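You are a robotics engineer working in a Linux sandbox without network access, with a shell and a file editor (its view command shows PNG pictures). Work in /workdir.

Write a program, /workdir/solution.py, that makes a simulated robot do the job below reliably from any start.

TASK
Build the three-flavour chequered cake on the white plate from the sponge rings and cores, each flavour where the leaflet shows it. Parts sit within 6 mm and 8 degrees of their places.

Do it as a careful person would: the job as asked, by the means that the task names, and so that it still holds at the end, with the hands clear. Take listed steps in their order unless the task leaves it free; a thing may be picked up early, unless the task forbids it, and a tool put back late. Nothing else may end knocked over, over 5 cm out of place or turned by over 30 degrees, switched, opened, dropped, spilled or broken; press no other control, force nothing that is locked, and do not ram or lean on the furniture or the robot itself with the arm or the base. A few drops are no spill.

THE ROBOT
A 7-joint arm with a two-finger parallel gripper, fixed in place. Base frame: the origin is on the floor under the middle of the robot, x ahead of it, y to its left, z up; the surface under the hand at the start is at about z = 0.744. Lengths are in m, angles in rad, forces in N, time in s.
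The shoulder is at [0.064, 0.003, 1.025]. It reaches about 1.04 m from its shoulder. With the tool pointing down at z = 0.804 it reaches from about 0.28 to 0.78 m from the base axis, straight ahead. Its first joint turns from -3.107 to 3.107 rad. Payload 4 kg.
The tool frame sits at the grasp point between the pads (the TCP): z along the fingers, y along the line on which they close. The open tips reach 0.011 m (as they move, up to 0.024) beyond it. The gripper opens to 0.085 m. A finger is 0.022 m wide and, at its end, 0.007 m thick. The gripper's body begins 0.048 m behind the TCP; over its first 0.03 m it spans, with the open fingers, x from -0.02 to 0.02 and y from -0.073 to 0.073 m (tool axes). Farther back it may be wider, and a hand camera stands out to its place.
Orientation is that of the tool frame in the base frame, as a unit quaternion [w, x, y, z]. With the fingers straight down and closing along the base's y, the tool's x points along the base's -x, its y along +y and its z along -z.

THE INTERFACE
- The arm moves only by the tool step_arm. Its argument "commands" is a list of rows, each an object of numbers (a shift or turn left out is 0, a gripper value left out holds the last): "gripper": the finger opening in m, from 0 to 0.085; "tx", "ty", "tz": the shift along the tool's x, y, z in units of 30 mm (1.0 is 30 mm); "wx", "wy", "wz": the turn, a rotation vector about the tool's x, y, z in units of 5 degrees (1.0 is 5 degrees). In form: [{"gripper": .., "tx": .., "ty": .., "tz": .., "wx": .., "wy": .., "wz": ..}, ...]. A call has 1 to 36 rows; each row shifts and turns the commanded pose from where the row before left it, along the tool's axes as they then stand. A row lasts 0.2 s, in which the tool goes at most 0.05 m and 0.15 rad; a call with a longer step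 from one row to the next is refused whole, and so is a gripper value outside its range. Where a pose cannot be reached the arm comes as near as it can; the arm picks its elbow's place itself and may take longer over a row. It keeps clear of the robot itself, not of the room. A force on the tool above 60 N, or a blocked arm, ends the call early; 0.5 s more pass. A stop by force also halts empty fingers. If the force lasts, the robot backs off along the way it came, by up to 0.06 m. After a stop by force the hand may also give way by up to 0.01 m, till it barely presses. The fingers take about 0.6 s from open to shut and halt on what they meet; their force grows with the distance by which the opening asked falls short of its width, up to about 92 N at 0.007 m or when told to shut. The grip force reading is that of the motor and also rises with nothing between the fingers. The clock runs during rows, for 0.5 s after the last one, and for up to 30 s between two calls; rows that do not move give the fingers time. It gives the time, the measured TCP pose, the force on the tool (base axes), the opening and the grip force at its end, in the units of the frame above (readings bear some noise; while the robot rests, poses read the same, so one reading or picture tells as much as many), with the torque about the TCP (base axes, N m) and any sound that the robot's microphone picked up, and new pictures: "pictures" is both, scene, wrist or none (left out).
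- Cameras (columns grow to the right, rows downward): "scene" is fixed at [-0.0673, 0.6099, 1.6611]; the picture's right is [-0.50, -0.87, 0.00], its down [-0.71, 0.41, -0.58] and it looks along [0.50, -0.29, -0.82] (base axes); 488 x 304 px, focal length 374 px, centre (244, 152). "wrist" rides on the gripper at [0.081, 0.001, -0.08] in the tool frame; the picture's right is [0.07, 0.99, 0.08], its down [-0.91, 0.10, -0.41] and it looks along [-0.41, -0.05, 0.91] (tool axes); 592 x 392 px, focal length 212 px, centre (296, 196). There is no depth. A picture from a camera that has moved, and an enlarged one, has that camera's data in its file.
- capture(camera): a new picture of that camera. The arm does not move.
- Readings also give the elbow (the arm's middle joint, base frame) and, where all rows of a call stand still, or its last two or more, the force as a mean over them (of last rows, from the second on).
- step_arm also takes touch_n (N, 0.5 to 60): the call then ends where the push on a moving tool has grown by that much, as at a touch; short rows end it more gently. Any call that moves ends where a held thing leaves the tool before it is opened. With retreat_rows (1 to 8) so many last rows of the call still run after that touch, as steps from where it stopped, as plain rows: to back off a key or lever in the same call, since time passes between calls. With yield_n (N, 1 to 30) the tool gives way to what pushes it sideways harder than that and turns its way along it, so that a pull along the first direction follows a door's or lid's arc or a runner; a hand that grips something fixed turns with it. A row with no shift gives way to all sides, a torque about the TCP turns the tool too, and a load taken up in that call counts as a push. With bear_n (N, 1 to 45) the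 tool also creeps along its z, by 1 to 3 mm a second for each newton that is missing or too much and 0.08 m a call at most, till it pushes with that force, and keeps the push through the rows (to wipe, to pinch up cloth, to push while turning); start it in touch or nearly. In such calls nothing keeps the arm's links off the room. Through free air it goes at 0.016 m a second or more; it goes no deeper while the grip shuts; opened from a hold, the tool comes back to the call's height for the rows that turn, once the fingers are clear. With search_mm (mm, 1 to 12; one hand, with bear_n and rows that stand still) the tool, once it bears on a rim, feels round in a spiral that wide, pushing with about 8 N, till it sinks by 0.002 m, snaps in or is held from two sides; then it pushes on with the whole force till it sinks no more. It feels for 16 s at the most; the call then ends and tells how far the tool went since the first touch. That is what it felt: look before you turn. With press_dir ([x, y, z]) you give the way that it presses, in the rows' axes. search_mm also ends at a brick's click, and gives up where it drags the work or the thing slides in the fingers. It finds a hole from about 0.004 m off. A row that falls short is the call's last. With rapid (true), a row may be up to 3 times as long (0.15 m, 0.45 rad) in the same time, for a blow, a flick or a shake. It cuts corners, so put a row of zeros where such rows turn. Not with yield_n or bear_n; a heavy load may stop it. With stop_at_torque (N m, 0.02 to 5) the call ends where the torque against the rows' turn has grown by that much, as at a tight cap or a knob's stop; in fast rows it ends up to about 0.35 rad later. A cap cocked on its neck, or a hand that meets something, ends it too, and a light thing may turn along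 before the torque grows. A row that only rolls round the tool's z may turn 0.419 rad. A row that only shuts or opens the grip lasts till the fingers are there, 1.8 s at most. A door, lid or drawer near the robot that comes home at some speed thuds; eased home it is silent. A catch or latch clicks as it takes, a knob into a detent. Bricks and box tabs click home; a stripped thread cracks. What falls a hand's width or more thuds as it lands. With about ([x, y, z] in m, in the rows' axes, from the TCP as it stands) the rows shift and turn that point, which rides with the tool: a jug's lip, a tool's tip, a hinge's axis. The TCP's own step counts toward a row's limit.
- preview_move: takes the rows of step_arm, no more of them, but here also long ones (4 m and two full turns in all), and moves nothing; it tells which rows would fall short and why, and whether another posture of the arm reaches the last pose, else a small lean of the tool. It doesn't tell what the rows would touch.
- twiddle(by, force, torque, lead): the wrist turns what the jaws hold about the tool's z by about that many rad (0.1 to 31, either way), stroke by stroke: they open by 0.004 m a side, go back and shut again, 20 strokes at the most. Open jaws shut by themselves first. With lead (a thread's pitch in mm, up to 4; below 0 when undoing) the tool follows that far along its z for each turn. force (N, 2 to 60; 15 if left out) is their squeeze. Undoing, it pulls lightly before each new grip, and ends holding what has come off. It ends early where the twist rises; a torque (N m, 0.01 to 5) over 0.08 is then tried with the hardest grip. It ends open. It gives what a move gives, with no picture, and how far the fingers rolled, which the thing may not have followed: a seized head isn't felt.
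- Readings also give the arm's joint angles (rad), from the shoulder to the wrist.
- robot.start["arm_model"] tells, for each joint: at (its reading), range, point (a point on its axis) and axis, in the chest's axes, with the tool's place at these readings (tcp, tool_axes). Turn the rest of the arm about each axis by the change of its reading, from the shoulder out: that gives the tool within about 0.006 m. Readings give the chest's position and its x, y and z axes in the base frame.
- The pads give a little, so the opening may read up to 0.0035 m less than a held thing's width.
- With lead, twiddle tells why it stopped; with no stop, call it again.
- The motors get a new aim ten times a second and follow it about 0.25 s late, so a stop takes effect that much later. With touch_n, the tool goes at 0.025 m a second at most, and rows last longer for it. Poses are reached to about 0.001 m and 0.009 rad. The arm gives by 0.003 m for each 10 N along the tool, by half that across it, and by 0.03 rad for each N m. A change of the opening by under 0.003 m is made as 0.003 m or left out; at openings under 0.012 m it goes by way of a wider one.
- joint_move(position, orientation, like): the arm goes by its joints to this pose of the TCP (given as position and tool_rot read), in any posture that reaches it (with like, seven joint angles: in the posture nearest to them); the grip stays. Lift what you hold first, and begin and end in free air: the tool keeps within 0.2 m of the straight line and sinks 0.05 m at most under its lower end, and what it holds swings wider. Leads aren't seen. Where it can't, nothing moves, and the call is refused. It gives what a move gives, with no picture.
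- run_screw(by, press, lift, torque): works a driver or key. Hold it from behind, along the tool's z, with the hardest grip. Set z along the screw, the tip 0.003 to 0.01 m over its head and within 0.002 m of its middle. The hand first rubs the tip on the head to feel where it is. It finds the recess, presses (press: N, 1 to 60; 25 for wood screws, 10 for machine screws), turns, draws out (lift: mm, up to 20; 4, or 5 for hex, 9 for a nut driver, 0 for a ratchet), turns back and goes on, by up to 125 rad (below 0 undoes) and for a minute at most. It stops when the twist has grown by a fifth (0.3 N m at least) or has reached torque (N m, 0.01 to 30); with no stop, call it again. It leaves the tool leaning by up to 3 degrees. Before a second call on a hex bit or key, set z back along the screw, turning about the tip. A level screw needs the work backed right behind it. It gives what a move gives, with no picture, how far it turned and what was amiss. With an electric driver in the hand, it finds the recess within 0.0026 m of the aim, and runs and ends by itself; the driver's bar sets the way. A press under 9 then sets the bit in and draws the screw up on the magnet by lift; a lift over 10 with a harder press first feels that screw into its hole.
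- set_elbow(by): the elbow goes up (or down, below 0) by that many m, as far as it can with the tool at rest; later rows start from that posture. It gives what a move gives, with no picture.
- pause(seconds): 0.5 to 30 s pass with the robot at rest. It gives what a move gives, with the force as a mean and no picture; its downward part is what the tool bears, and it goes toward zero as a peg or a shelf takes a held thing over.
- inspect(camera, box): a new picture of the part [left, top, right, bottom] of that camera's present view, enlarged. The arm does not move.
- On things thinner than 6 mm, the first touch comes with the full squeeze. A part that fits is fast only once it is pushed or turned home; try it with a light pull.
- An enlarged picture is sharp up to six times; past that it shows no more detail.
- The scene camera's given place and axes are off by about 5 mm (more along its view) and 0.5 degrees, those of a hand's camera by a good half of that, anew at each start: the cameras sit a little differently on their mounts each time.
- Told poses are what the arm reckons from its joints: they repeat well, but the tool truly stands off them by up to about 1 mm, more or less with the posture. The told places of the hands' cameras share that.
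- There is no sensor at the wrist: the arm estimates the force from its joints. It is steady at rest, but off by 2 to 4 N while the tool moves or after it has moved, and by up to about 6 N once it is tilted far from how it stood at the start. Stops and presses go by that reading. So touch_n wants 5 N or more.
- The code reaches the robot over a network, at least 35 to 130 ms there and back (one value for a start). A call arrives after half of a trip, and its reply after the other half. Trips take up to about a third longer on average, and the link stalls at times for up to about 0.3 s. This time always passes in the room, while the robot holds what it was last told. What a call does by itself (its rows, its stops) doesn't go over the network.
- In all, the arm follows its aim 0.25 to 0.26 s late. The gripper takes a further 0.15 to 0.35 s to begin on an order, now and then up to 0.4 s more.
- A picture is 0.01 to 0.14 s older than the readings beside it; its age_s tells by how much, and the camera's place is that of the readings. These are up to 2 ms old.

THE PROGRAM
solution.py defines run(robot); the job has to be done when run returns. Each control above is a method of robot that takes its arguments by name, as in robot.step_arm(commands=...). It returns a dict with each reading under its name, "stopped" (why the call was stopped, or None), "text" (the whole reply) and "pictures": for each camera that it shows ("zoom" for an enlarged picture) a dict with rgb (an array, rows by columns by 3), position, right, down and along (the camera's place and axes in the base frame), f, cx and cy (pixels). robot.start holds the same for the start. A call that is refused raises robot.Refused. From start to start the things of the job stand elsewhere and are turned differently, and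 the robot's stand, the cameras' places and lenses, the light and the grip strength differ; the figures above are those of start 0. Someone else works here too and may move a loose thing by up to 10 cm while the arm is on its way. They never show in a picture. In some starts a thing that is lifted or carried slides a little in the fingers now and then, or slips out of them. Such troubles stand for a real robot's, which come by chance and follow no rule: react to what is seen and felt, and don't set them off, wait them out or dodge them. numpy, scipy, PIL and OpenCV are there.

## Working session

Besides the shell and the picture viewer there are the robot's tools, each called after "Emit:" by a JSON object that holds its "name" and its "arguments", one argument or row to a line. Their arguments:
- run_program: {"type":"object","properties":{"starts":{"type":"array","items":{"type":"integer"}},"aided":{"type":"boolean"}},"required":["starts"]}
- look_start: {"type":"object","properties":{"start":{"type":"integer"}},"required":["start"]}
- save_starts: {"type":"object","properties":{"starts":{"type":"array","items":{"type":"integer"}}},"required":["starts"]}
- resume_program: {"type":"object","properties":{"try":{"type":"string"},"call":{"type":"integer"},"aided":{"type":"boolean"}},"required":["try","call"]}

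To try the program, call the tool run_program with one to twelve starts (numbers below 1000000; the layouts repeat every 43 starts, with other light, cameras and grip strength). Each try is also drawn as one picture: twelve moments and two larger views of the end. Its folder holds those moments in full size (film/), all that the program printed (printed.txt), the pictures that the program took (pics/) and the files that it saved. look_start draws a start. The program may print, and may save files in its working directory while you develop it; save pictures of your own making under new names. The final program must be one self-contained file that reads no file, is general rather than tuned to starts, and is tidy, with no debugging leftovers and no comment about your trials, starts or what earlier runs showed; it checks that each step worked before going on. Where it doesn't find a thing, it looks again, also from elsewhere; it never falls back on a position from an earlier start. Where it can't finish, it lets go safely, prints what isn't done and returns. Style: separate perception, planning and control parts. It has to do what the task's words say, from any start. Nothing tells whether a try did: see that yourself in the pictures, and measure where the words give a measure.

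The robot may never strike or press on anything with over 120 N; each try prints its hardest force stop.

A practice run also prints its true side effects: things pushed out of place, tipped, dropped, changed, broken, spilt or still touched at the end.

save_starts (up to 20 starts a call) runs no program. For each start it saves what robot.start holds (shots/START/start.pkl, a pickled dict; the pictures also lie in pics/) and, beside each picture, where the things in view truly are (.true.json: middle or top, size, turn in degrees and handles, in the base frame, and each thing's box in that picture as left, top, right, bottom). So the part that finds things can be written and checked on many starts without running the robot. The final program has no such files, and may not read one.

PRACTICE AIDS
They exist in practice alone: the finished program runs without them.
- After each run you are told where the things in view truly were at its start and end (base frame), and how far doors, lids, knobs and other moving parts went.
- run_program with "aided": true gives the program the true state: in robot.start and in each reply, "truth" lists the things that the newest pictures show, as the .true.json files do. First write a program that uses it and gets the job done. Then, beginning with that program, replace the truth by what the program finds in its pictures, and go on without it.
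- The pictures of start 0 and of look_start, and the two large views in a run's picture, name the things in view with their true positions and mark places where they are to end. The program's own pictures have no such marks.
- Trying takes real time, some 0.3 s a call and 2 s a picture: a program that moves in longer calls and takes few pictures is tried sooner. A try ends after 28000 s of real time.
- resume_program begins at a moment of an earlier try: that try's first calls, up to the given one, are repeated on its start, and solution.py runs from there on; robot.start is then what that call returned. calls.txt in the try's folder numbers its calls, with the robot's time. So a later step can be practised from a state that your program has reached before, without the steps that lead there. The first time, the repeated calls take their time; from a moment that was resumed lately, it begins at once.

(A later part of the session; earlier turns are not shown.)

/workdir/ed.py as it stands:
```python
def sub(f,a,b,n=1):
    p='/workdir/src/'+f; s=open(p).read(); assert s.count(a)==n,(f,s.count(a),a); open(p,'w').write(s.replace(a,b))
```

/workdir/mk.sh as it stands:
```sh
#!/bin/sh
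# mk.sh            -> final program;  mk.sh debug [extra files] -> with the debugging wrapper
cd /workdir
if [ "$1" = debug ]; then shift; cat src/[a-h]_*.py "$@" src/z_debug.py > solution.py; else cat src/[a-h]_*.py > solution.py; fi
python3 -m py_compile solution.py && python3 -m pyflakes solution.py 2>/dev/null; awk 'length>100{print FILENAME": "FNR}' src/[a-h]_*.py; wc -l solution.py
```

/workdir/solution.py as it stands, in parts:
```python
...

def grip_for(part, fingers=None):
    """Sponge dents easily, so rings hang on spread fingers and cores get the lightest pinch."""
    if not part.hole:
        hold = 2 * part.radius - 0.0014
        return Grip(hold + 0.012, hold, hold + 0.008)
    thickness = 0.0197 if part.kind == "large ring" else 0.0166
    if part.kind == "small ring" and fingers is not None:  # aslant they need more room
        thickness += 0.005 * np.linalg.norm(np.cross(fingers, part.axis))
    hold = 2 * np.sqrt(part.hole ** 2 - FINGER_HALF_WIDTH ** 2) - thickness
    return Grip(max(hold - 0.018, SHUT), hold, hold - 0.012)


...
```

```bash
cd /workdir && cat > unused.py <<'E'
import ast,re,sys
src=open('solution.py').read(); t=ast.parse(src)
defs=set()
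for n in ast.walk(t):
    if isinstance(n,(ast.FunctionDef,ast.ClassDef)): defs.add(n.name)
    if isinstance(n,(ast.Import,ast.ImportFrom)):
        for a in n.names: defs.add(a.asname or a.name)
for n in t.body:
    if isinstance(n,ast.Assign):
        for x in ast.walk(n.targets[0]):
            if isinstance(x,ast.Name): defs.add(x.id)
used={n.id for n in ast.walk(t) if isinstance(n,ast.Name) and isinstance(n.ctx,ast.Load)}|{n.attr for n in ast.walk(t) if isinstance(n,ast.Attribute) and isinstance(n.ctx,ast.Load)}
print('unused',sorted(defs-used))
attrs={n.attr for n in ast.walk(t) if isinstance(n,ast.Attribute) and isinstance(n.ctx,ast.Store)}
print('unused attrs',sorted(attrs-used))
import builtins
for f in ast.walk(t):
    if isinstance(f,ast.FunctionDef):
        st={n.id for n in ast.walk(f) if isinstance(n,ast.Name) and isinstance(n.ctx,ast.Store)}|{a.arg for a in f.args.args}
        ld={n.id for n in ast.walk(f) if isinstance(n,ast.Name) and isinstance(n.ctx,ast.Load)}
        u=st-ld-{'_','self'}
        if u: print(f.name,u)
allst={n.id for n in ast.walk(t) if isinstance(n,ast.Name) and isinstance(n.ctx,ast.Store)}|{n.arg for n in ast.walk(t) if isinstance(n,ast.arg)}
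print('undefined',{n.id for n in ast.walk(t) if isinstance(n,ast.Name)}-allst-defs-set(dir(builtins)))
E
python3 unused.py
python3 - <<'E'
from ed import sub
import glob
f=[p for p in glob.glob('src/[a-h]_*.py') if 'def grip_for' in open(p).read()][0]
sub(f,'''    """Sponge dents easily, so rings hang on spread fingers and cores get the lightest pinch."""
''','''    """Sponge dents easily, so rings hang on spread fingers and cores get the lightest pinch.

    `fingers` is the direction in which they point, where that is known.
    """
''')
E
./mk.sh; grep -n -i -E "trial|start [0-9]|earlier|debug|\btry\b" solution.py
```

```text
unused ['__init__', 'run']
unused attrs []
undefined {'reason', 'setback'}
1727 solution.py
1417:            try:
1722:    try:
  File "<stdin>", line 4, in <module>
  File "/workdir/ed.py", line 2, in sub
    p='/workdir/src/'+f; s=open(p).read(); assert s.count(a)==n,(f,s.count(a),a); open(p,'w').write(s.replace(a,b))
                           ~~~~^^^
FileNotFoundError: [Errno 2] No such file or directory: '/workdir/src/src/f_plan.py'
```

```bash
cd /workdir && python3 - <<'E'
from ed import sub
sub('f_plan.py','''    """Sponge dents easily, so rings hang on spread fingers and cores get the lightest pinch."""
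''','''    """Sponge dents easily, so rings hang on spread fingers and cores get the lightest pinch.

    `fingers` is the direction in which they point, where that is known.
    """
''')
E
./mk.sh
```

```text
1730 solution.py
```

Emit:
{"name": "run_program", "arguments": {
  "starts": [113,100,102,87,97,108]
}}

```text
start 113: the program ran to its end; ended at 353 s after 231 calls; force stops 0; side effects: none; picture: runs/025_start113/film.png
truly, at the start (base frame, m): cake plate middle [0.66, 0.054, 0.763], turned -103.0 degrees; large cocoa sponge ring middle [0.572, 0.418, 0.768], turned -135.0 degrees; small cherry sponge ring middle [0.612, -0.292, 0.768], turned -52.0 degrees; lemon sponge core middle [0.815, -0.277, 0.75], turned 13.0 degrees; large cherry sponge ring middle [0.69, -0.147, 0.768], turned 99.0 degrees; small lemon sponge ring middle [0.5, -0.127, 0.768], turned -12.0 degrees; cocoa sponge core middle [0.49, 0.003, 0.768], turned 130.0 degrees; large lemon sponge ring middle [0.67, 0.268, 0.768], turned 96.0 degrees; small cocoa sponge ring middle [0.525, 0.275, 0.768], turned 122.0 degrees; cherry sponge core middle [0.553, -0.22, 0.768], turned -38.0 degrees; olive work board middle [0.609, 0.064, 0.748], turned -87.0 degrees
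truly, at the end (base frame, m): cake plate middle [0.66, 0.054, 0.763], turned -103.0 degrees; large cocoa sponge ring middle [0.659, 0.054, 0.776], turned -170.0 degrees; large cherry sponge ring middle [0.66, 0.053, 0.799], turned 118.0 degrees; large lemon sponge ring middle [0.66, 0.053, 0.823], turned 77.0 degrees; small cocoa sponge ring middle [0.661, 0.054, 0.823], turned 96.0 degrees; cherry sponge core middle [0.661, 0.054, 0.822], turned -9.0 degrees; olive work board middle [0.609, 0.064, 0.748], turned -87.0 degrees
The cake is built.

start 100: the program ran to its end; ended at 358 s after 233 calls; force stops 0; side effects: none; picture: runs/025_start100/film.png
truly, at the start (base frame, m): cake plate middle [0.685, 0.132, 0.77], turned -84.0 degrees; large lemon sponge ring middle [0.708, -0.082, 0.776], turned 165.0 degrees; small cherry sponge ring middle [0.517, 0.253, 0.776], turned -41.0 degrees; cocoa sponge core middle [0.542, -0.072, 0.776], turned -82.0 degrees; large cherry sponge ring middle [0.601, 0.492, 0.776], turned 142.0 degrees; small cocoa sponge ring middle [0.814, -0.225, 0.771], turned 99.0 degrees; lemon sponge core middle [0.552, 0.173, 0.776], turned 117.0 degrees; large cocoa sponge ring middle [0.706, 0.324, 0.776], turned -91.0 degrees; small lemon sponge ring middle [0.504, -0.165, 0.776], turned 71.0 degrees; cherry sponge core middle [0.709, -0.21, 0.776], turned 154.0 degrees; olive work board middle [0.651, 0.119, 0.754], turned -90.0 degrees
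truly, at the end (base frame, m): cake plate middle [0.685, 0.132, 0.77], turned -84.0 degrees; large lemon sponge ring middle [0.685, 0.132, 0.785], turned -176.0 degrees; large cherry sponge ring middle [0.684, 0.133, 0.81], turned 112.0 degrees; large cocoa sponge ring middle [0.684, 0.132, 0.835], turned -106.0 degrees; small lemon sponge ring middle [0.683, 0.132, 0.835], turned 103.0 degrees; cherry sponge core middle [0.684, 0.132, 0.835], turned -177.0 degrees; olive work board middle [0.651, 0.119, 0.754], turned -90.0 degrees
The cake is built.

start 102: the program ran to its end; ended at 359 s after 235 calls; force stops 0; side effects: none; picture: runs/025_start102/film.png
truly, at the start (base frame, m): cake plate middle [0.66, 0.18, 0.763], turned 1.0 degrees; large cherry sponge ring middle [0.644, 0.359, 0.769], turned 32.0 degrees; small lemon sponge ring middle [0.525, -0.004, 0.769], turned 152.0 degrees; cocoa sponge core middle [0.636, -0.137, 0.769], turned 35.0 degrees; large lemon sponge ring middle [0.449, 0.477, 0.769], turned 83.0 degrees; small cocoa sponge ring middle [0.46, 0.293, 0.769], turned -162.0 degrees; cherry sponge core middle [0.423, 0.114, 0.761], turned -7.0 degrees; large cocoa sponge ring middle [0.687, -0.001, 0.769], turned -167.0 degrees; small cherry sponge ring middle [0.477, -0.122, 0.769], turned -43.0 degrees; lemon sponge core middle [0.618, 0.506, 0.769], turned 179.0 degrees
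truly, at the end (base frame, m): cake plate middle [0.66, 0.18, 0.763], turned 1.0 degrees; large cherry sponge ring middle [0.659, 0.181, 0.778], turned 17.0 degrees; large lemon sponge ring middle [0.658, 0.18, 0.804], turned 49.0 degrees; large cocoa sponge ring middle [0.659, 0.181, 0.83], turned -151.0 degrees; small cherry sponge ring middle [0.659, 0.182, 0.83], turned -10.0 degrees; lemon sponge core middle [0.658, 0.181, 0.83], turned 154.0 degrees; olive work board middle [0.588, 0.179, 0.747], turned -85.0 degrees
Looking again: stopped in row 11: the held thing left the tool; the commanded pose is now the measured one.
Looking again: stopped in row 1: the held thing left the tool; the commanded pose is now the measured one.
The cake is built.

start 87: the program ran to its end; ended at 379 s after 245 calls; force stops 0; side effects: none; picture: runs/025_start87/film.png
truly, at the start (base frame, m): cake plate middle [0.634, 0.063, 0.763], turned -109.0 degrees; large cocoa sponge ring middle [0.618, -0.162, 0.769], turned -33.0 degrees; small cherry sponge ring middle [0.476, 0.244, 0.769], turned -158.0 degrees; lemon sponge core middle [0.66, -0.33, 0.769], turned -140.0 degrees; large cherry sponge ring middle [0.672, 0.325, 0.769], turned 51.0 degrees; small lemon sponge ring middle [0.469, -0.202, 0.769], turned 67.0 degrees; cocoa sponge core middle [0.497, 0.086, 0.769], turned 42.0 degrees; large lemon sponge ring middle [0.519, 0.441, 0.769], turned 39.0 degrees; small cocoa sponge ring middle [0.475, -0.068, 0.769], turned 113.0 degrees; cherry sponge core middle [0.461, 0.138, 0.769], turned -77.0 degrees; olive work board middle [0.582, 0.058, 0.747], turned -94.0 degrees
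truly, at the end (base frame, m): cake plate middle [0.634, 0.063, 0.763], turned -109.0 degrees; large cocoa sponge ring middle [0.634, 0.062, 0.779], turned -5.0 degrees; large cherry sponge ring middle [0.633, 0.063, 0.805], turned 29.0 degrees; large lemon sponge ring middle [0.634, 0.063, 0.832], turned 1.0 degrees; small cocoa sponge ring middle [0.635, 0.063, 0.832], turned 138.0 degrees; cherry sponge core middle [0.635, 0.062, 0.832], turned -90.0 degrees; olive work board middle [0.582, 0.058, 0.747], turned -94.0 degrees
Looking again: the cocoa large ring is not where it was.
Looking again: stopped in row 1: the held thing left the tool; the commanded pose is now the measured one.
The cake is built.

start 97: the program ran to its end; ended at 368 s after 244 calls; force stops 0; side effects: none; picture: runs/025_start97/film.png
truly, at the start (base frame, m): cake plate middle [0.708, -0.19, 0.766], turned -112.0 degrees; large cherry sponge ring middle [0.666, 0.197, 0.771], turned -57.0 degrees; small lemon sponge ring middle [0.484, -0.334, 0.77], turned -77.0 degrees; cocoa sponge core middle [0.548, -0.083, 0.771], turned -113.0 degrees; large lemon sponge ring middle [0.687, -0.361, 0.771], turned -79.0 degrees; small cocoa sponge ring middle [0.561, -0.538, 0.768], turned 93.0 degrees; cherry sponge core middle [0.529, -0.196, 0.771], turned 130.0 degrees; large cocoa sponge ring middle [0.783, 0.008, 0.771], turned 128.0 degrees; small cherry sponge ring middle [0.609, 0.021, 0.771], turned 86.0 degrees; lemon sponge core middle [0.682, -0.509, 0.771], turned 76.0 degrees; olive work board middle [0.675, -0.174, 0.75], turned -102.0 degrees
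truly, at the end (base frame, m): cake plate middle [0.708, -0.19, 0.766], turned -112.0 degrees; large cherry sponge ring middle [0.708, -0.189, 0.78], turned -91.0 degrees; large lemon sponge ring middle [0.708, -0.19, 0.806], turned -66.0 degrees; large cocoa sponge ring middle [0.709, -0.19, 0.832], turned 111.0 degrees; small cherry sponge ring middle [0.709, -0.19, 0.832], turned 67.0 degrees; lemon sponge core middle [0.709, -0.189, 0.832], turned 100.0 degrees
Looking again: the cocoa small ring is not where it was.
The cake is built.

start 108: the program ran to its end; ended at 353 s after 231 calls; force stops 0; side effects: none; picture: runs/025_start108/film.png
truly, at the start (base frame, m): cake plate middle [0.678, 0.135, 0.763], turned -73.0 degrees; large cocoa sponge ring middle [0.726, -0.036, 0.769], turned 123.0 degrees; small lemon sponge ring middle [0.546, -0.06, 0.769], turned 178.0 degrees; cherry sponge core middle [0.522, 0.102, 0.769], turned 74.0 degrees; large lemon sponge ring middle [0.71, 0.36, 0.769], turned -10.0 degrees; small cherry sponge ring middle [0.483, 0.313, 0.769], turned 111.0 degrees; cocoa sponge core middle [0.56, 0.36, 0.769], turned 63.0 degrees; large cherry sponge ring middle [0.505, 0.486, 0.768], turned -144.0 degrees; small cocoa sponge ring middle [0.604, -0.246, 0.769], turned -38.0 degrees; lemon sponge core middle [0.8, -0.204, 0.769], turned 53.0 degrees; olive work board middle [0.633, 0.118, 0.748], turned -85.0 degrees
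truly, at the end (base frame, m): cake plate middle [0.678, 0.135, 0.763], turned -73.0 degrees; large cocoa sponge ring middle [0.679, 0.135, 0.778], turned 138.0 degrees; large lemon sponge ring middle [0.679, 0.135, 0.802], turned -27.0 degrees; large cherry sponge ring middle [0.681, 0.136, 0.827], turned -178.0 degrees; small cocoa sponge ring middle [0.681, 0.135, 0.827], turned -1.0 degrees; lemon sponge core middle [0.68, 0.134, 0.827], turned 81.0 degrees; olive work board middle [0.633, 0.118, 0.748], turned -85.0 degrees
The cake is built.
```

```bash
cd /workdir; cat src/[a-h]_*.py | cmp - solution.py && echo clean; ls runs/025_start102 runs/025_start102/pics | head -40
```

```text
clean
runs/025_start102:
calls.txt
film
film.png
pics
printed.txt
solution.py

runs/025_start102/pics:
000_scene.json
000_scene.png
000_wrist.json
000_wrist.png
004_wrist.json
004_wrist.png
007_wrist.json
007_wrist.png
009_wrist.json
009_wrist.png
012_wrist.json
012_wrist.png
014_wrist.json
014_wrist.png
017_wrist.json
017_wrist.png
021_wrist.json
021_wrist.png
023_wrist.json
023_wrist.png
026_wrist.json
026_wrist.png
031_wrist.json
031_wrist.png
034_wrist.json
034_wrist.png
036_wrist.json
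036_wrist.png
043_wrist.json
043_wrist.png
046_wrist.json
```

View /workdir/runs/025_start102/film.png

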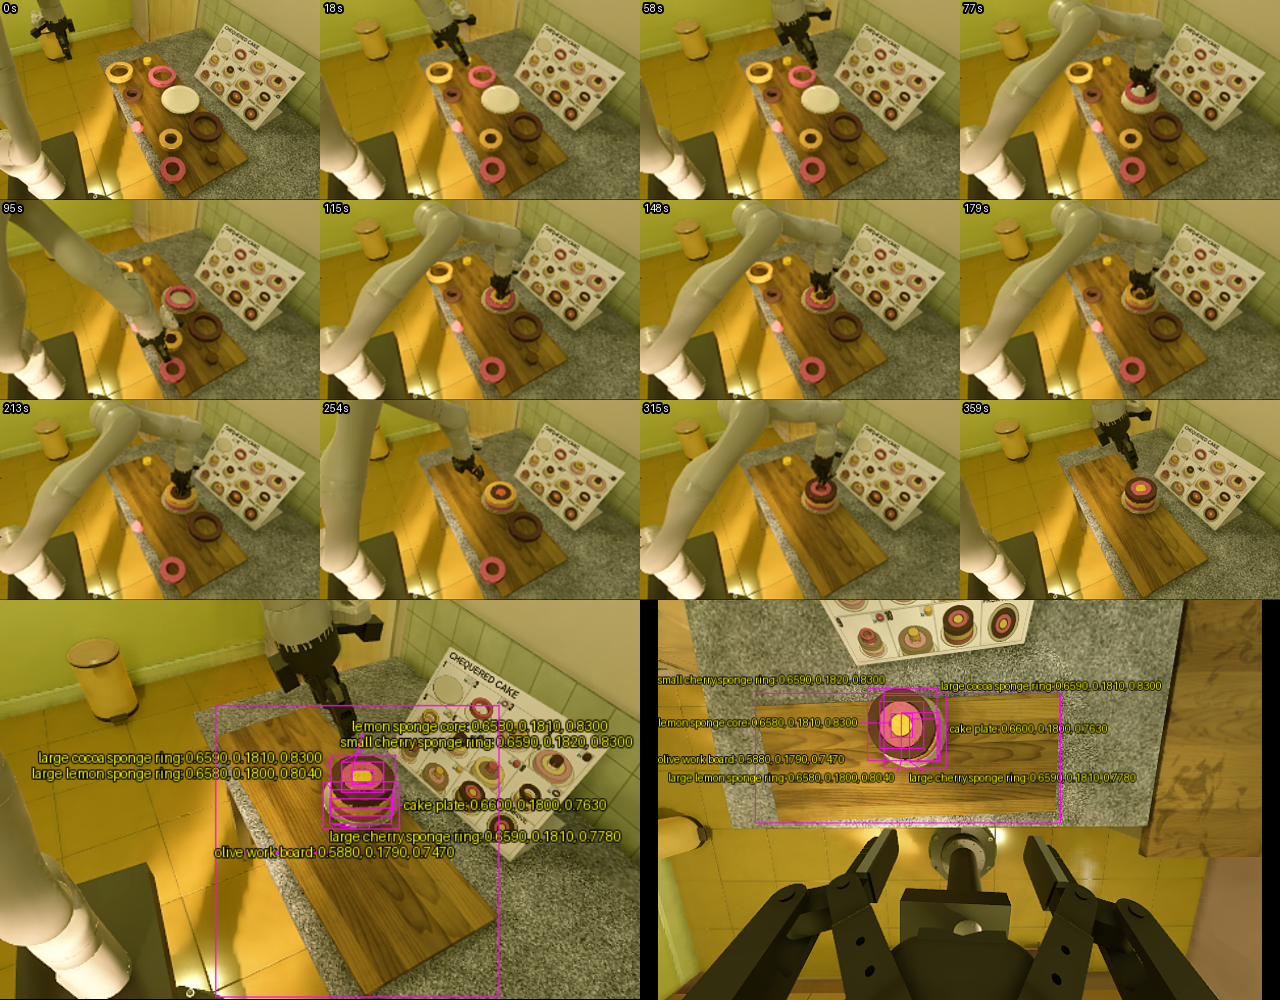

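Emit:
{"name": "run_program", "arguments": {
  "starts": [430,475,519,563,607,651,695,739,783,827,872,916]
}}

```text
start 430: the program ran to its end; ended at 370 s after 231 calls; force stops 0; side effects: none; picture: runs/026_start430/film.png
truly, at the start (base frame, m): cake plate middle [0.555, 0.298, 0.768], turned -67.0 degrees; large cocoa sponge ring middle [0.512, 0.462, 0.773], turned -126.0 degrees; small lemon sponge ring middle [0.35, 0.498, 0.773], turned -166.0 degrees; cherry sponge core middle [0.338, 0.286, 0.773], turned -62.0 degrees; large lemon sponge ring middle [0.574, 0.104, 0.773], turned 72.0 degrees; small cherry sponge ring middle [0.512, -0.043, 0.773], turned 98.0 degrees; cocoa sponge core middle [0.413, 0.338, 0.773], turned 136.0 degrees; large cherry sponge ring middle [0.414, 0.655, 0.773], turned 39.0 degrees; small cocoa sponge ring middle [0.396, -0.021, 0.773], turned -170.0 degrees; lemon sponge core middle [0.683, -0.001, 0.773], turned 122.0 degrees
truly, at the end (base frame, m): cake plate middle [0.555, 0.298, 0.768], turned -67.0 degrees; large cocoa sponge ring middle [0.554, 0.299, 0.782], turned -141.0 degrees; large lemon sponge ring middle [0.555, 0.3, 0.806], turned 91.0 degrees; large cherry sponge ring middle [0.555, 0.298, 0.83], turned 8.0 degrees; small cocoa sponge ring middle [0.556, 0.298, 0.83], turned -136.0 degrees; lemon sponge core middle [0.555, 0.299, 0.83], turned 152.0 degrees
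The cake is built.

start 475: the program ran to its end; ended at 358 s after 233 calls; force stops 0; side effects: none; picture: runs/026_start475/film.png
truly, at the start (base frame, m): cake plate middle [0.741, 0.164, 0.768], turned -82.0 degrees; large cocoa sponge ring middle [0.761, -0.036, 0.773], turned 45.0 degrees; small lemon sponge ring middle [0.574, 0.08, 0.773], turned 17.0 degrees; cherry sponge core middle [0.61, -0.126, 0.773], turned -76.0 degrees; large lemon sponge ring middle [0.715, 0.353, 0.773], turned 122.0 degrees; small cherry sponge ring middle [0.531, 0.32, 0.773], turned -104.0 degrees; cocoa sponge core middle [0.555, 0.218, 0.773], turned 112.0 degrees; large cherry sponge ring middle [0.553, 0.494, 0.773], turned 107.0 degrees; small cocoa sponge ring middle [0.701, -0.188, 0.773], turned 134.0 degrees; lemon sponge core middle [0.814, -0.174, 0.773], turned 127.0 degrees
truly, at the end (base frame, m): cake plate middle [0.741, 0.164, 0.768], turned -82.0 degrees; large cocoa sponge ring middle [0.741, 0.164, 0.781], turned 62.0 degrees; large lemon sponge ring middle [0.741, 0.164, 0.805], turned 107.0 degrees; large cherry sponge ring middle [0.742, 0.164, 0.829], turned 75.0 degrees; small cocoa sponge ring middle [0.742, 0.164, 0.829], turned 164.0 degrees; lemon sponge core middle [0.743, 0.164, 0.829], turned 153.0 degrees; olive work board middle [0.681, 0.153, 0.752], turned -86.0 degrees
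The cake is built.

start 519: the program ran to its end; ended at 390 s after 244 calls; force stops 0; side effects: none; picture: runs/026_start519/film.png
truly, at the start (base frame, m): cake plate middle [0.615, -0.075, 0.76], turned -111.0 degrees; large cherry sponge ring middle [0.54, 0.286, 0.765], turned 45.0 degrees; small lemon sponge ring middle [0.345, -0.357, 0.765], turned 27.0 degrees; cocoa sponge core middle [0.489, 0.028, 0.765], turned 9.0 degrees; large lemon sponge ring middle [0.688, 0.097, 0.765], turned -61.0 degrees; small cocoa sponge ring middle [0.525, 0.144, 0.765], turned -149.0 degrees; cherry sponge core middle [0.356, -0.163, 0.757], turned -122.0 degrees; large cocoa sponge ring middle [0.571, -0.246, 0.765], turned -134.0 degrees; small cherry sponge ring middle [0.456, -0.2, 0.765], turned 81.0 degrees; lemon sponge core middle [0.492, -0.381, 0.765], turned -170.0 degrees
truly, at the end (base frame, m): cake plate middle [0.615, -0.075, 0.76], turned -111.0 degrees; large cherry sponge ring middle [0.614, -0.075, 0.774], turned 6.0 degrees; large lemon sponge ring middle [0.616, -0.075, 0.798], turned -77.0 degrees; large cocoa sponge ring middle [0.615, -0.075, 0.822], turned -116.0 degrees; small cherry sponge ring middle [0.616, -0.074, 0.822], turned 100.0 degrees; lemon sponge core middle [0.615, -0.073, 0.822], turned -139.0 degrees; olive work board middle [0.56, -0.042, 0.744], turned -107.0 degrees
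Looking again: the cocoa small ring is not where it was.
The cake is built.

start 563: the program ran to its end; ended at 434 s after 269 calls; force stops 0; side effects: none; picture: runs/026_start563/film.png
truly, at the start (base frame, m): cake plate middle [0.559, -0.12, 0.754], turned -97.0 degrees; large lemon sponge ring middle [0.541, 0.221, 0.759], turned 23.0 degrees; small cherry sponge ring middle [0.426, 0.039, 0.759], turned -162.0 degrees; cocoa sponge core middle [0.458, -0.054, 0.759], turned -96.0 degrees; large cherry sponge ring middle [0.576, -0.279, 0.759], turned 132.0 degrees; small cocoa sponge ring middle [0.417, -0.438, 0.759], turned -155.0 degrees; lemon sponge core middle [0.594, -0.515, 0.742], turned 164.0 degrees; large cocoa sponge ring middle [0.635, 0.067, 0.759], turned -87.0 degrees; small lemon sponge ring middle [0.392, -0.224, 0.759], turned -113.0 degrees; cherry sponge core middle [0.421, -0.139, 0.759], turned -88.0 degrees; olive work board middle [0.535, -0.106, 0.739], turned -104.0 degrees
truly, at the end (base frame, m): cake plate middle [0.559, -0.12, 0.754], turned -97.0 degrees; large lemon sponge ring middle [0.558, -0.121, 0.768], turned -14.0 degrees; large cherry sponge ring middle [0.558, -0.12, 0.791], turned 147.0 degrees; large cocoa sponge ring middle [0.559, -0.12, 0.815], turned -108.0 degrees; small lemon sponge ring middle [0.559, -0.12, 0.815], turned -92.0 degrees; cherry sponge core middle [0.559, -0.121, 0.815], turned -82.0 degrees; olive work board middle [0.535, -0.106, 0.739], turned -104.0 degrees
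Looking again: the lemon core is not in the fingers.
Looking again: the lemon core is not where it was.
The cake is built.

start 607: the program ran to its end; ended at 284 s after 159 calls; force stops 0; side effects: none; picture: runs/026_start607/film.png
truly, at the start (base frame, m): cake plate middle [0.637, -0.088, 0.758], turned -97.0 degrees; large cherry sponge ring middle [0.509, 0.279, 0.759], turned -154.0 degrees; small lemon sponge ring middle [0.508, -0.294, 0.763], turned 36.0 degrees; cocoa sponge core middle [0.445, -0.045, 0.756], turned -149.0 degrees; large lemon sponge ring middle [0.714, 0.081, 0.763], turned 171.0 degrees; small cocoa sponge ring middle [0.528, -0.464, 0.757], turned -21.0 degrees; cherry sponge core middle [0.482, -0.162, 0.763], turned 55.0 degrees; large cocoa sponge ring middle [0.672, -0.273, 0.763], turned 179.0 degrees; small cherry sponge ring middle [0.53, 0.08, 0.763], turned -102.0 degrees; lemon sponge core middle [0.445, -0.372, 0.763], turned -54.0 degrees; olive work board middle [0.602, -0.081, 0.742], turned -95.0 degrees
truly, at the end (base frame, m): cake plate middle [0.637, -0.088, 0.758], turned -97.0 degrees; large cherry sponge ring middle [0.64, -0.089, 0.773], turned 175.0 degrees; small lemon sponge ring middle [0.641, -0.089, 0.773], turned 64.0 degrees; cocoa sponge core middle [0.639, -0.089, 0.789], turned -155.0 degrees; large lemon sponge ring middle [0.714, 0.081, 0.763], turned 171.0 degrees; small cocoa sponge ring middle [0.528, -0.464, 0.757], turned -21.0 degrees; cherry sponge core middle [0.482, -0.162, 0.763], turned 55.0 degrees; large cocoa sponge ring middle [0.672, -0.273, 0.763], turned 179.0 degrees; small cherry sponge ring middle [0.53, 0.08, 0.763], turned -102.0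 degrees; lemon sponge core middle [0.445, -0.372, 0.763], turned -54.0 degrees; olive work board middle [0.602, -0.081, 0.742], turned -95.0 degrees
Looking again: the lemon small ring is not where it was.
Looking again: the cocoa core does not sit in its place.
Looking again: the top layer is off the middle.
Looking again: the top layer is off the middle.
Looking again: the top layer is off the middle.
Looking again: the top layer is off the middle.
Looking again: the top layer is off the middle.
Looking again: the top layer is off the middle.
Looking again: the top layer is off the middle.
Looking again: the top layer is off the middle.
Giving up: the top layer is off the middle.
Not done: the cake lacks the cocoa core, the lemon large ring, the cocoa small ring, the cherry core, the cocoa large ring, the cherry small ring, the lemon core.

start 651: the program ran to its end; ended at 374 s after 231 calls; force stops 0; side effects: none; picture: runs/026_start651/film.png
truly, at the start (base frame, m): cake plate middle [0.606, 0.108, 0.769], turned -76.0 degrees; large lemon sponge ring middle [0.653, -0.09, 0.774], turned 70.0 degrees; small cherry sponge ring middle [0.477, -0.016, 0.774], turned -56.0 degrees; cocoa sponge core middle [0.416, 0.123, 0.767], turned 104.0 degrees; large cherry sponge ring middle [0.535, 0.506, 0.77], turned -69.0 degrees; small cocoa sponge ring middle [0.546, -0.244, 0.774], turned 82.0 degrees; lemon sponge core middle [0.63, -0.24, 0.774], turned -127.0 degrees; large cocoa sponge ring middle [0.651, 0.302, 0.774], turned -115.0 degrees; small lemon sponge ring middle [0.435, 0.343, 0.774], turned 31.0 degrees; cherry sponge core middle [0.434, 0.198, 0.774], turned -151.0 degrees; olive work board middle [0.579, 0.114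, 0.753], turned -88.0 degrees
truly, at the end (base frame, m): cake plate middle [0.606, 0.108, 0.769], turned -76.0 degrees; large lemon sponge ring middle [0.605, 0.108, 0.783], turned 90.0 degrees; large cherry sponge ring middle [0.605, 0.107, 0.808], turned -145.0 degrees; large cocoa sponge ring middle [0.606, 0.107, 0.833], turned -131.0 degrees; small lemon sponge ring middle [0.606, 0.107, 0.833], turned 0.0 degrees; cherry sponge core middle [0.606, 0.106, 0.833], turned -168.0 degrees; olive work board middle [0.579, 0.114, 0.753], turned -88.0 degrees
The cake is built.

start 695: the program ran to its end; ended at 352 s after 231 calls; force stops 0; side effects: none; picture: runs/026_start695/film.png
truly, at the start (base frame, m): cake plate middle [0.681, 0.077, 0.771], turned -98.0 degrees; large lemon sponge ring middle [0.697, 0.395, 0.776], turned 81.0 degrees; small cocoa sponge ring middle [0.588, 0.225, 0.776], turned 8.0 degrees; cherry sponge core middle [0.468, 0.027, 0.759], turned 47.0 degrees; large cocoa sponge ring middle [0.661, -0.123, 0.776], turned 170.0 degrees; small cherry sponge ring middle [0.501, -0.26, 0.776], turned -48.0 degrees; lemon sponge core middle [0.681, -0.339, 0.759], turned -73.0 degrees; large cherry sponge ring middle [0.74, 0.246, 0.776], turned -148.0 degrees; small lemon sponge ring middle [0.512, -0.102, 0.776], turned 138.0 degrees; cocoa sponge core middle [0.531, 0.139, 0.776], turned -67.0 degrees
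truly, at the end (base frame, m): cake plate middle [0.681, 0.077, 0.771], turned -98.0 degrees; large lemon sponge ring middle [0.68, 0.077, 0.785], turned 56.0 degrees; large cocoa sponge ring middle [0.68, 0.077, 0.811], turned -171.0 degrees; large cherry sponge ring middle [0.679, 0.077, 0.836], turned -161.0 degrees; small lemon sponge ring middle [0.679, 0.078, 0.836], turned 158.0 degrees; cocoa sponge core middle [0.68, 0.077, 0.836], turned -77.0 degrees; olive work board middle [0.644, 0.058, 0.755], turned -98.0 degrees
The cake is built.

start 739: the program ran to its end; ended at 313 s after 192 calls; force stops 0; side effects: none; picture: runs/026_start739/film.png
truly, at the start (base frame, m): cake plate middle [0.731, -0.064, 0.759], turned -85.0 degrees; large cocoa sponge ring middle [0.704, -0.231, 0.765], turned -16.0 degrees; small cherry sponge ring middle [0.526, -0.18, 0.765], turned 133.0 degrees; lemon sponge core middle [0.76, -0.412, 0.765], turned 110.0 degrees; large cherry sponge ring middle [0.601, 0.312, 0.763], turned 37.0 degrees; small lemon sponge ring middle [0.532, -0.333, 0.765], turned -37.0 degrees; cocoa sponge core middle [0.54, -0.042, 0.765], turned 60.0 degrees; large lemon sponge ring middle [0.771, 0.123, 0.765], turned -100.0 degrees; small cocoa sponge ring middle [0.595, 0.108, 0.765], turned -119.0 degrees; cherry sponge core middle [0.558, 0.015, 0.765], turned -26.0 degrees; olive work board middle [0.674, -0.048, 0.744], turned -100.0 degrees
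truly, at the end (base frame, m): cake plate middle [0.731, -0.064, 0.759], turned -85.0 degrees; large cocoa sponge ring middle [0.731, -0.064, 0.774], turned -1.0 degrees; small cherry sponge ring middle [0.731, -0.064, 0.774], turned 149.0 degrees; lemon sponge core middle [0.731, -0.063, 0.774], turned 134.0 degrees; large cherry sponge ring middle [0.731, -0.064, 0.798], turned -48.0 degrees; small lemon sponge ring middle [0.731, -0.064, 0.798], turned -7.0 degrees; cocoa sponge core middle [0.54, -0.042, 0.765], turned 60.0 degrees; large lemon sponge ring middle [0.771, 0.123, 0.765], turned -100.0 degrees; small cocoa sponge ring middle [0.595, 0.108, 0.765], turned -119.0 degrees; cherry sponge core middle [0.558, 0.015, 0.765], turned -26.0 degrees; olive work board middle [0.674, -0.048, 0.744], turned -100.0 degrees
Looking again: the fingers can't get at the cocoa core.
Looking again: the fingers can't get at the cocoa core.
Looking again: the fingers can't get at the cocoa core.
Looking again: the fingers can't get at the cocoa core.
Looking again: the fingers can't get at the cocoa core.
Looking again: the fingers can't get at the cocoa core.
Looking again: the fingers can't get at the cocoa core.
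Looking again: the fingers can't get at the cocoa core.
Looking again: the fingers can't get at the cocoa core.
Giving up: the fingers can't get at the cocoa core.
Not done: the cake lacks the cocoa core, the lemon large ring, the cocoa small ring, the cherry core.

start 783: the program ran to its end; ended at 349 s after 231 calls; force stops 0; side effects: none; picture: runs/026_start783/film.png
truly, at the start (base frame, m): cake plate middle [0.624, 0.223, 0.771], turned -86.0 degrees; large lemon sponge ring middle [0.586, 0.416, 0.776], turned -8.0 degrees; small cherry sponge ring middle [0.433, 0.324, 0.776], turned 8.0 degrees; cocoa sponge core middle [0.676, -0.084, 0.776], turned -57.0 degrees; large cherry sponge ring middle [0.672, 0.035, 0.776], turned 81.0 degrees; small cocoa sponge ring middle [0.476, 0.084, 0.776], turned -70.0 degrees; lemon sponge core middle [0.449, 0.226, 0.776], turned 123.0 degrees; large cocoa sponge ring middle [0.391, 0.565, 0.776], turned -142.0 degrees; small lemon sponge ring middle [0.587, -0.125, 0.776], turned 64.0 degrees; cherry sponge core middle [0.455, 0.168, 0.776], turned -57.0 degrees; olive work board middle [0.576, 0.223, 0.755], turned -76.0 degrees
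truly, at the end (base frame, m): cake plate middle [0.624, 0.223, 0.771], turned -86.0 degrees; large lemon sponge ring middle [0.624, 0.223, 0.785], turned -25.0 degrees; large cherry sponge ring middle [0.624, 0.222, 0.811], turned 99.0 degrees; large cocoa sponge ring middle [0.623, 0.223, 0.836], turned -180.0 degrees; small lemon sponge ring middle [0.623, 0.224, 0.836], turned 99.0 degrees; cherry sponge core middle [0.623, 0.223, 0.836], turned -58.0 degrees; olive work board middle [0.576, 0.223, 0.755], turned -76.0 degrees
The cake is built.

start 827: the program ran to its end; ended at 382 s after 231 calls; force stops 0; side effects: none; picture: runs/026_start827/film.png
truly, at the start (base frame, m): cake plate middle [0.679, 0.004, 0.755], turned -103.0 degrees; large lemon sponge ring middle [0.723, 0.175, 0.761], turned 155.0 degrees; small cherry sponge ring middle [0.491, 0.178, 0.761], turned -22.0 degrees; cocoa sponge core middle [0.58, 0.184, 0.761], turned 66.0 degrees; large cherry sponge ring middle [0.587, 0.38, 0.761], turned 93.0 degrees; small cocoa sponge ring middle [0.464, -0.117, 0.761], turned -75.0 degrees; lemon sponge core middle [0.616, -0.282, 0.761], turned -151.0 degrees; large cocoa sponge ring middle [0.669, -0.168, 0.761], turned 128.0 degrees; small lemon sponge ring middle [0.505, -0.327, 0.761], turned 103.0 degrees; cherry sponge core middle [0.543, -0.028, 0.761], turned 36.0 degrees
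truly, at the end (base frame, m): cake plate middle [0.679, 0.004, 0.755], turned -103.0 degrees; large lemon sponge ring middle [0.679, 0.004, 0.77], turned 141.0 degrees; large cherry sponge ring middle [0.68, 0.004, 0.795], turned 58.0 degrees; large cocoa sponge ring middle [0.678, 0.005, 0.82], turned 144.0 degrees; small lemon sponge ring middle [0.679, 0.005, 0.82], turned 140.0 degrees; cherry sponge core middle [0.678, 0.006, 0.82], turned 37.0 degrees; olive work board middle [0.613, 0.01, 0.74], turned -98.0 degrees
The cake is built.

start 872: the program ran to its end; ended at 365 s after 231 calls; force stops 0; side effects: none; picture: runs/026_start872/film.png
truly, at the start (base frame, m): cake plate middle [0.57, 0.101, 0.761], turned -83.0 degrees; large cocoa sponge ring middle [0.589, -0.065, 0.767], turned -148.0 degrees; small lemon sponge ring middle [0.382, 0.283, 0.767], turned -45.0 degrees; cherry sponge core middle [0.621, -0.221, 0.767], turned -100.0 degrees; large lemon sponge ring middle [0.552, 0.272, 0.767], turned 69.0 degrees; small cherry sponge ring middle [0.368, -0.04, 0.767], turned 39.0 degrees; cocoa sponge core middle [0.394, 0.126, 0.767], turned 91.0 degrees; large cherry sponge ring middle [0.414, 0.482, 0.763], turned 96.0 degrees; small cocoa sponge ring middle [0.422, -0.28, 0.76], turned 22.0 degrees; lemon sponge core middle [0.523, -0.225, 0.767], turned 152.0 degrees; olive work board middle [0.511, 0.105, 0.746], turned -91.0 degrees
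truly, at the end (base frame, m): cake plate middle [0.57, 0.101, 0.761], turned -83.0 degrees; large cocoa sponge ring middle [0.57, 0.101, 0.775], turned -130.0 degrees; large lemon sponge ring middle [0.57, 0.102, 0.8], turned 51.0 degrees; large cherry sponge ring middle [0.57, 0.102, 0.825], turned 83.0 degrees; small cocoa sponge ring middle [0.57, 0.102, 0.825], turned 82.0 degrees; lemon sponge core middle [0.57, 0.101, 0.825], turned -167.0 degrees; olive work board middle [0.511, 0.105, 0.746], turned -91.0 degrees
The cake is built.

start 916: the program ran to its end; ended at 376 s after 231 calls; force stops 0; side effects: none; picture: runs/026_start916/film.png
truly, at the start (base frame, m): cake plate middle [0.675, 0.091, 0.763], turned -70.0 degrees; large lemon sponge ring middle [0.641, 0.297, 0.769], turned 66.0 degrees; small cherry sponge ring middle [0.528, 0.212, 0.769], turned -145.0 degrees; cocoa sponge core middle [0.695, -0.234, 0.769], turned 94.0 degrees; large cherry sponge ring middle [0.521, 0.465, 0.768], turned -112.0 degrees; small cocoa sponge ring middle [0.563, -0.185, 0.769], turned -118.0 degrees; lemon sponge core middle [0.533, 0.119, 0.769], turned 97.0 degrees; large cocoa sponge ring middle [0.681, -0.091, 0.769], turned 147.0 degrees; small lemon sponge ring middle [0.496, -0.085, 0.769], turned -66.0 degrees; cherry sponge core middle [0.452, 0.056, 0.761], turned 151.0 degrees; olive work board middle [0.611, 0.1, 0.747], turned -87.0 degrees
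truly, at the end (base frame, m): cake plate middle [0.675, 0.091, 0.763], turned -70.0 degrees; large lemon sponge ring middle [0.675, 0.091, 0.779], turned 47.0 degrees; large cherry sponge ring middle [0.675, 0.091, 0.805], turned -158.0 degrees; large cocoa sponge ring middle [0.675, 0.09, 0.831], turned 164.0 degrees; small lemon sponge ring middle [0.674, 0.09, 0.831], turned -47.0 degrees; cherry sponge core middle [0.675, 0.091, 0.831], turned 155.0 degrees; olive work board middle [0.611, 0.1, 0.747], turned -87.0 degrees
The cake is built.
```

```bash
cd /workdir; sed -n 50,125p runs/026_start607/calls.txt | cut -c1-220; ls runs/026_start607/pics | grep png | tr '\n' ' '
```

```text
50 120.4 s step_arm
51 120.5 s capture
52 122.5 s step_arm
53 126.5 s step_arm
54 126.6 s capture
55 130.2 s step_arm
56 130.3 s capture
57 132.7 s step_arm
58 132.7 s capture
59 137.4 s step_arm
60 137.5 s capture
61 139.5 s step_arm
62 139.5 s capture
63 141.8 s step_arm
64 141.8 s capture
65 143.1 s step_arm
66 145.7 s step_arm
67 147.0 s step_arm
68 148.1 s pause
69 149.9 s step_arm
70 150.0 s capture
71 153.2 s step_arm
72 153.2 s capture
73 154.4 s step_arm
74 157.2 s step_arm
75 158.4 s step_arm
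76 159.5 s pause
77 161.1 s step_arm
78 163.2 s step_arm
79 163.3 s capture
80 166.1 s step_arm
81 166.2 s capture
82 169.4 s step_arm
83 169.5 s capture
84 171.4 s step_arm
85 171.5 s capture
86 173.7 s step_arm
87 173.8 s capture
88 175.0 s step_arm
89 177.3 s step_arm
90 179.3 s step_arm
91 180.4 s pause
92 181.6 s step_arm
93 182.6 s pause
94 183.6 s step_arm
95 184.7 s pause
96 186.6 s step_arm
97 186.7 s capture
98 189.5 s step_arm
99 189.6 s capture
100 190.8 s step_arm
101 193.1 s step_arm
102 194.3 s step_arm
103 195.4 s pause
104 197.0 s step_arm
105 199.2 s step_arm
106 199.2 s capture
107 202.0 s step_arm
108 202.1 s capture
109 205.2 s step_arm
110 207.1 s step_arm
111 207.3 s capture
112 209.7 s step_arm
113 209.7 s capture
114 211.8 s step_arm
115 214.2 s step_arm
116 214.3 s capture
117 217.1 s step_arm
118 217.2 s capture
119 219.3 s step_arm
120 222.1 s step_arm
121 222.2 s capture
122 224.9 s step_arm
123 225.0 s capture
124 227.1 s step_arm
125 230.5 s step_arm
000_scene.png 000_wrist.png 004_wrist.png 006_wrist.png 009_wrist.png 011_wrist.png 014_wrist.png 016_wrist.png 020_wrist.png 022_wrist.png 025_wrist.png 030_wrist.png 033_wrist.png 035_wrist.png 042_wrist.png 045_wrist.png 053_wrist.png 056_wrist.png 058_wrist.png 060_wrist.png 063_wrist.png 066_wrist.png 069_wrist.png 071_wrist.png 074_wrist.png 076_wrist.png 078_wrist.png 085_wrist.png 087_wrist.png 096_wrist.png 098_wrist.png 100_wrist.png 102_wrist.png 105_wrist.png 116_wrist.png 118_wrist.png 126_wrist.png 128_wrist.png 132_wrist.png 134_wrist.png 137_wrist.png 140_wrist.png 143_wrist.png 145_wrist.png 151_wrist.png 153_wrist.png 156_wrist.png 159_wrist.png 162_wrist.png 164_wrist.png 167_wrist.png 170_wrist.png 175_wrist.png 177_wrist.png 181_wrist.png 183_wrist.png 
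```

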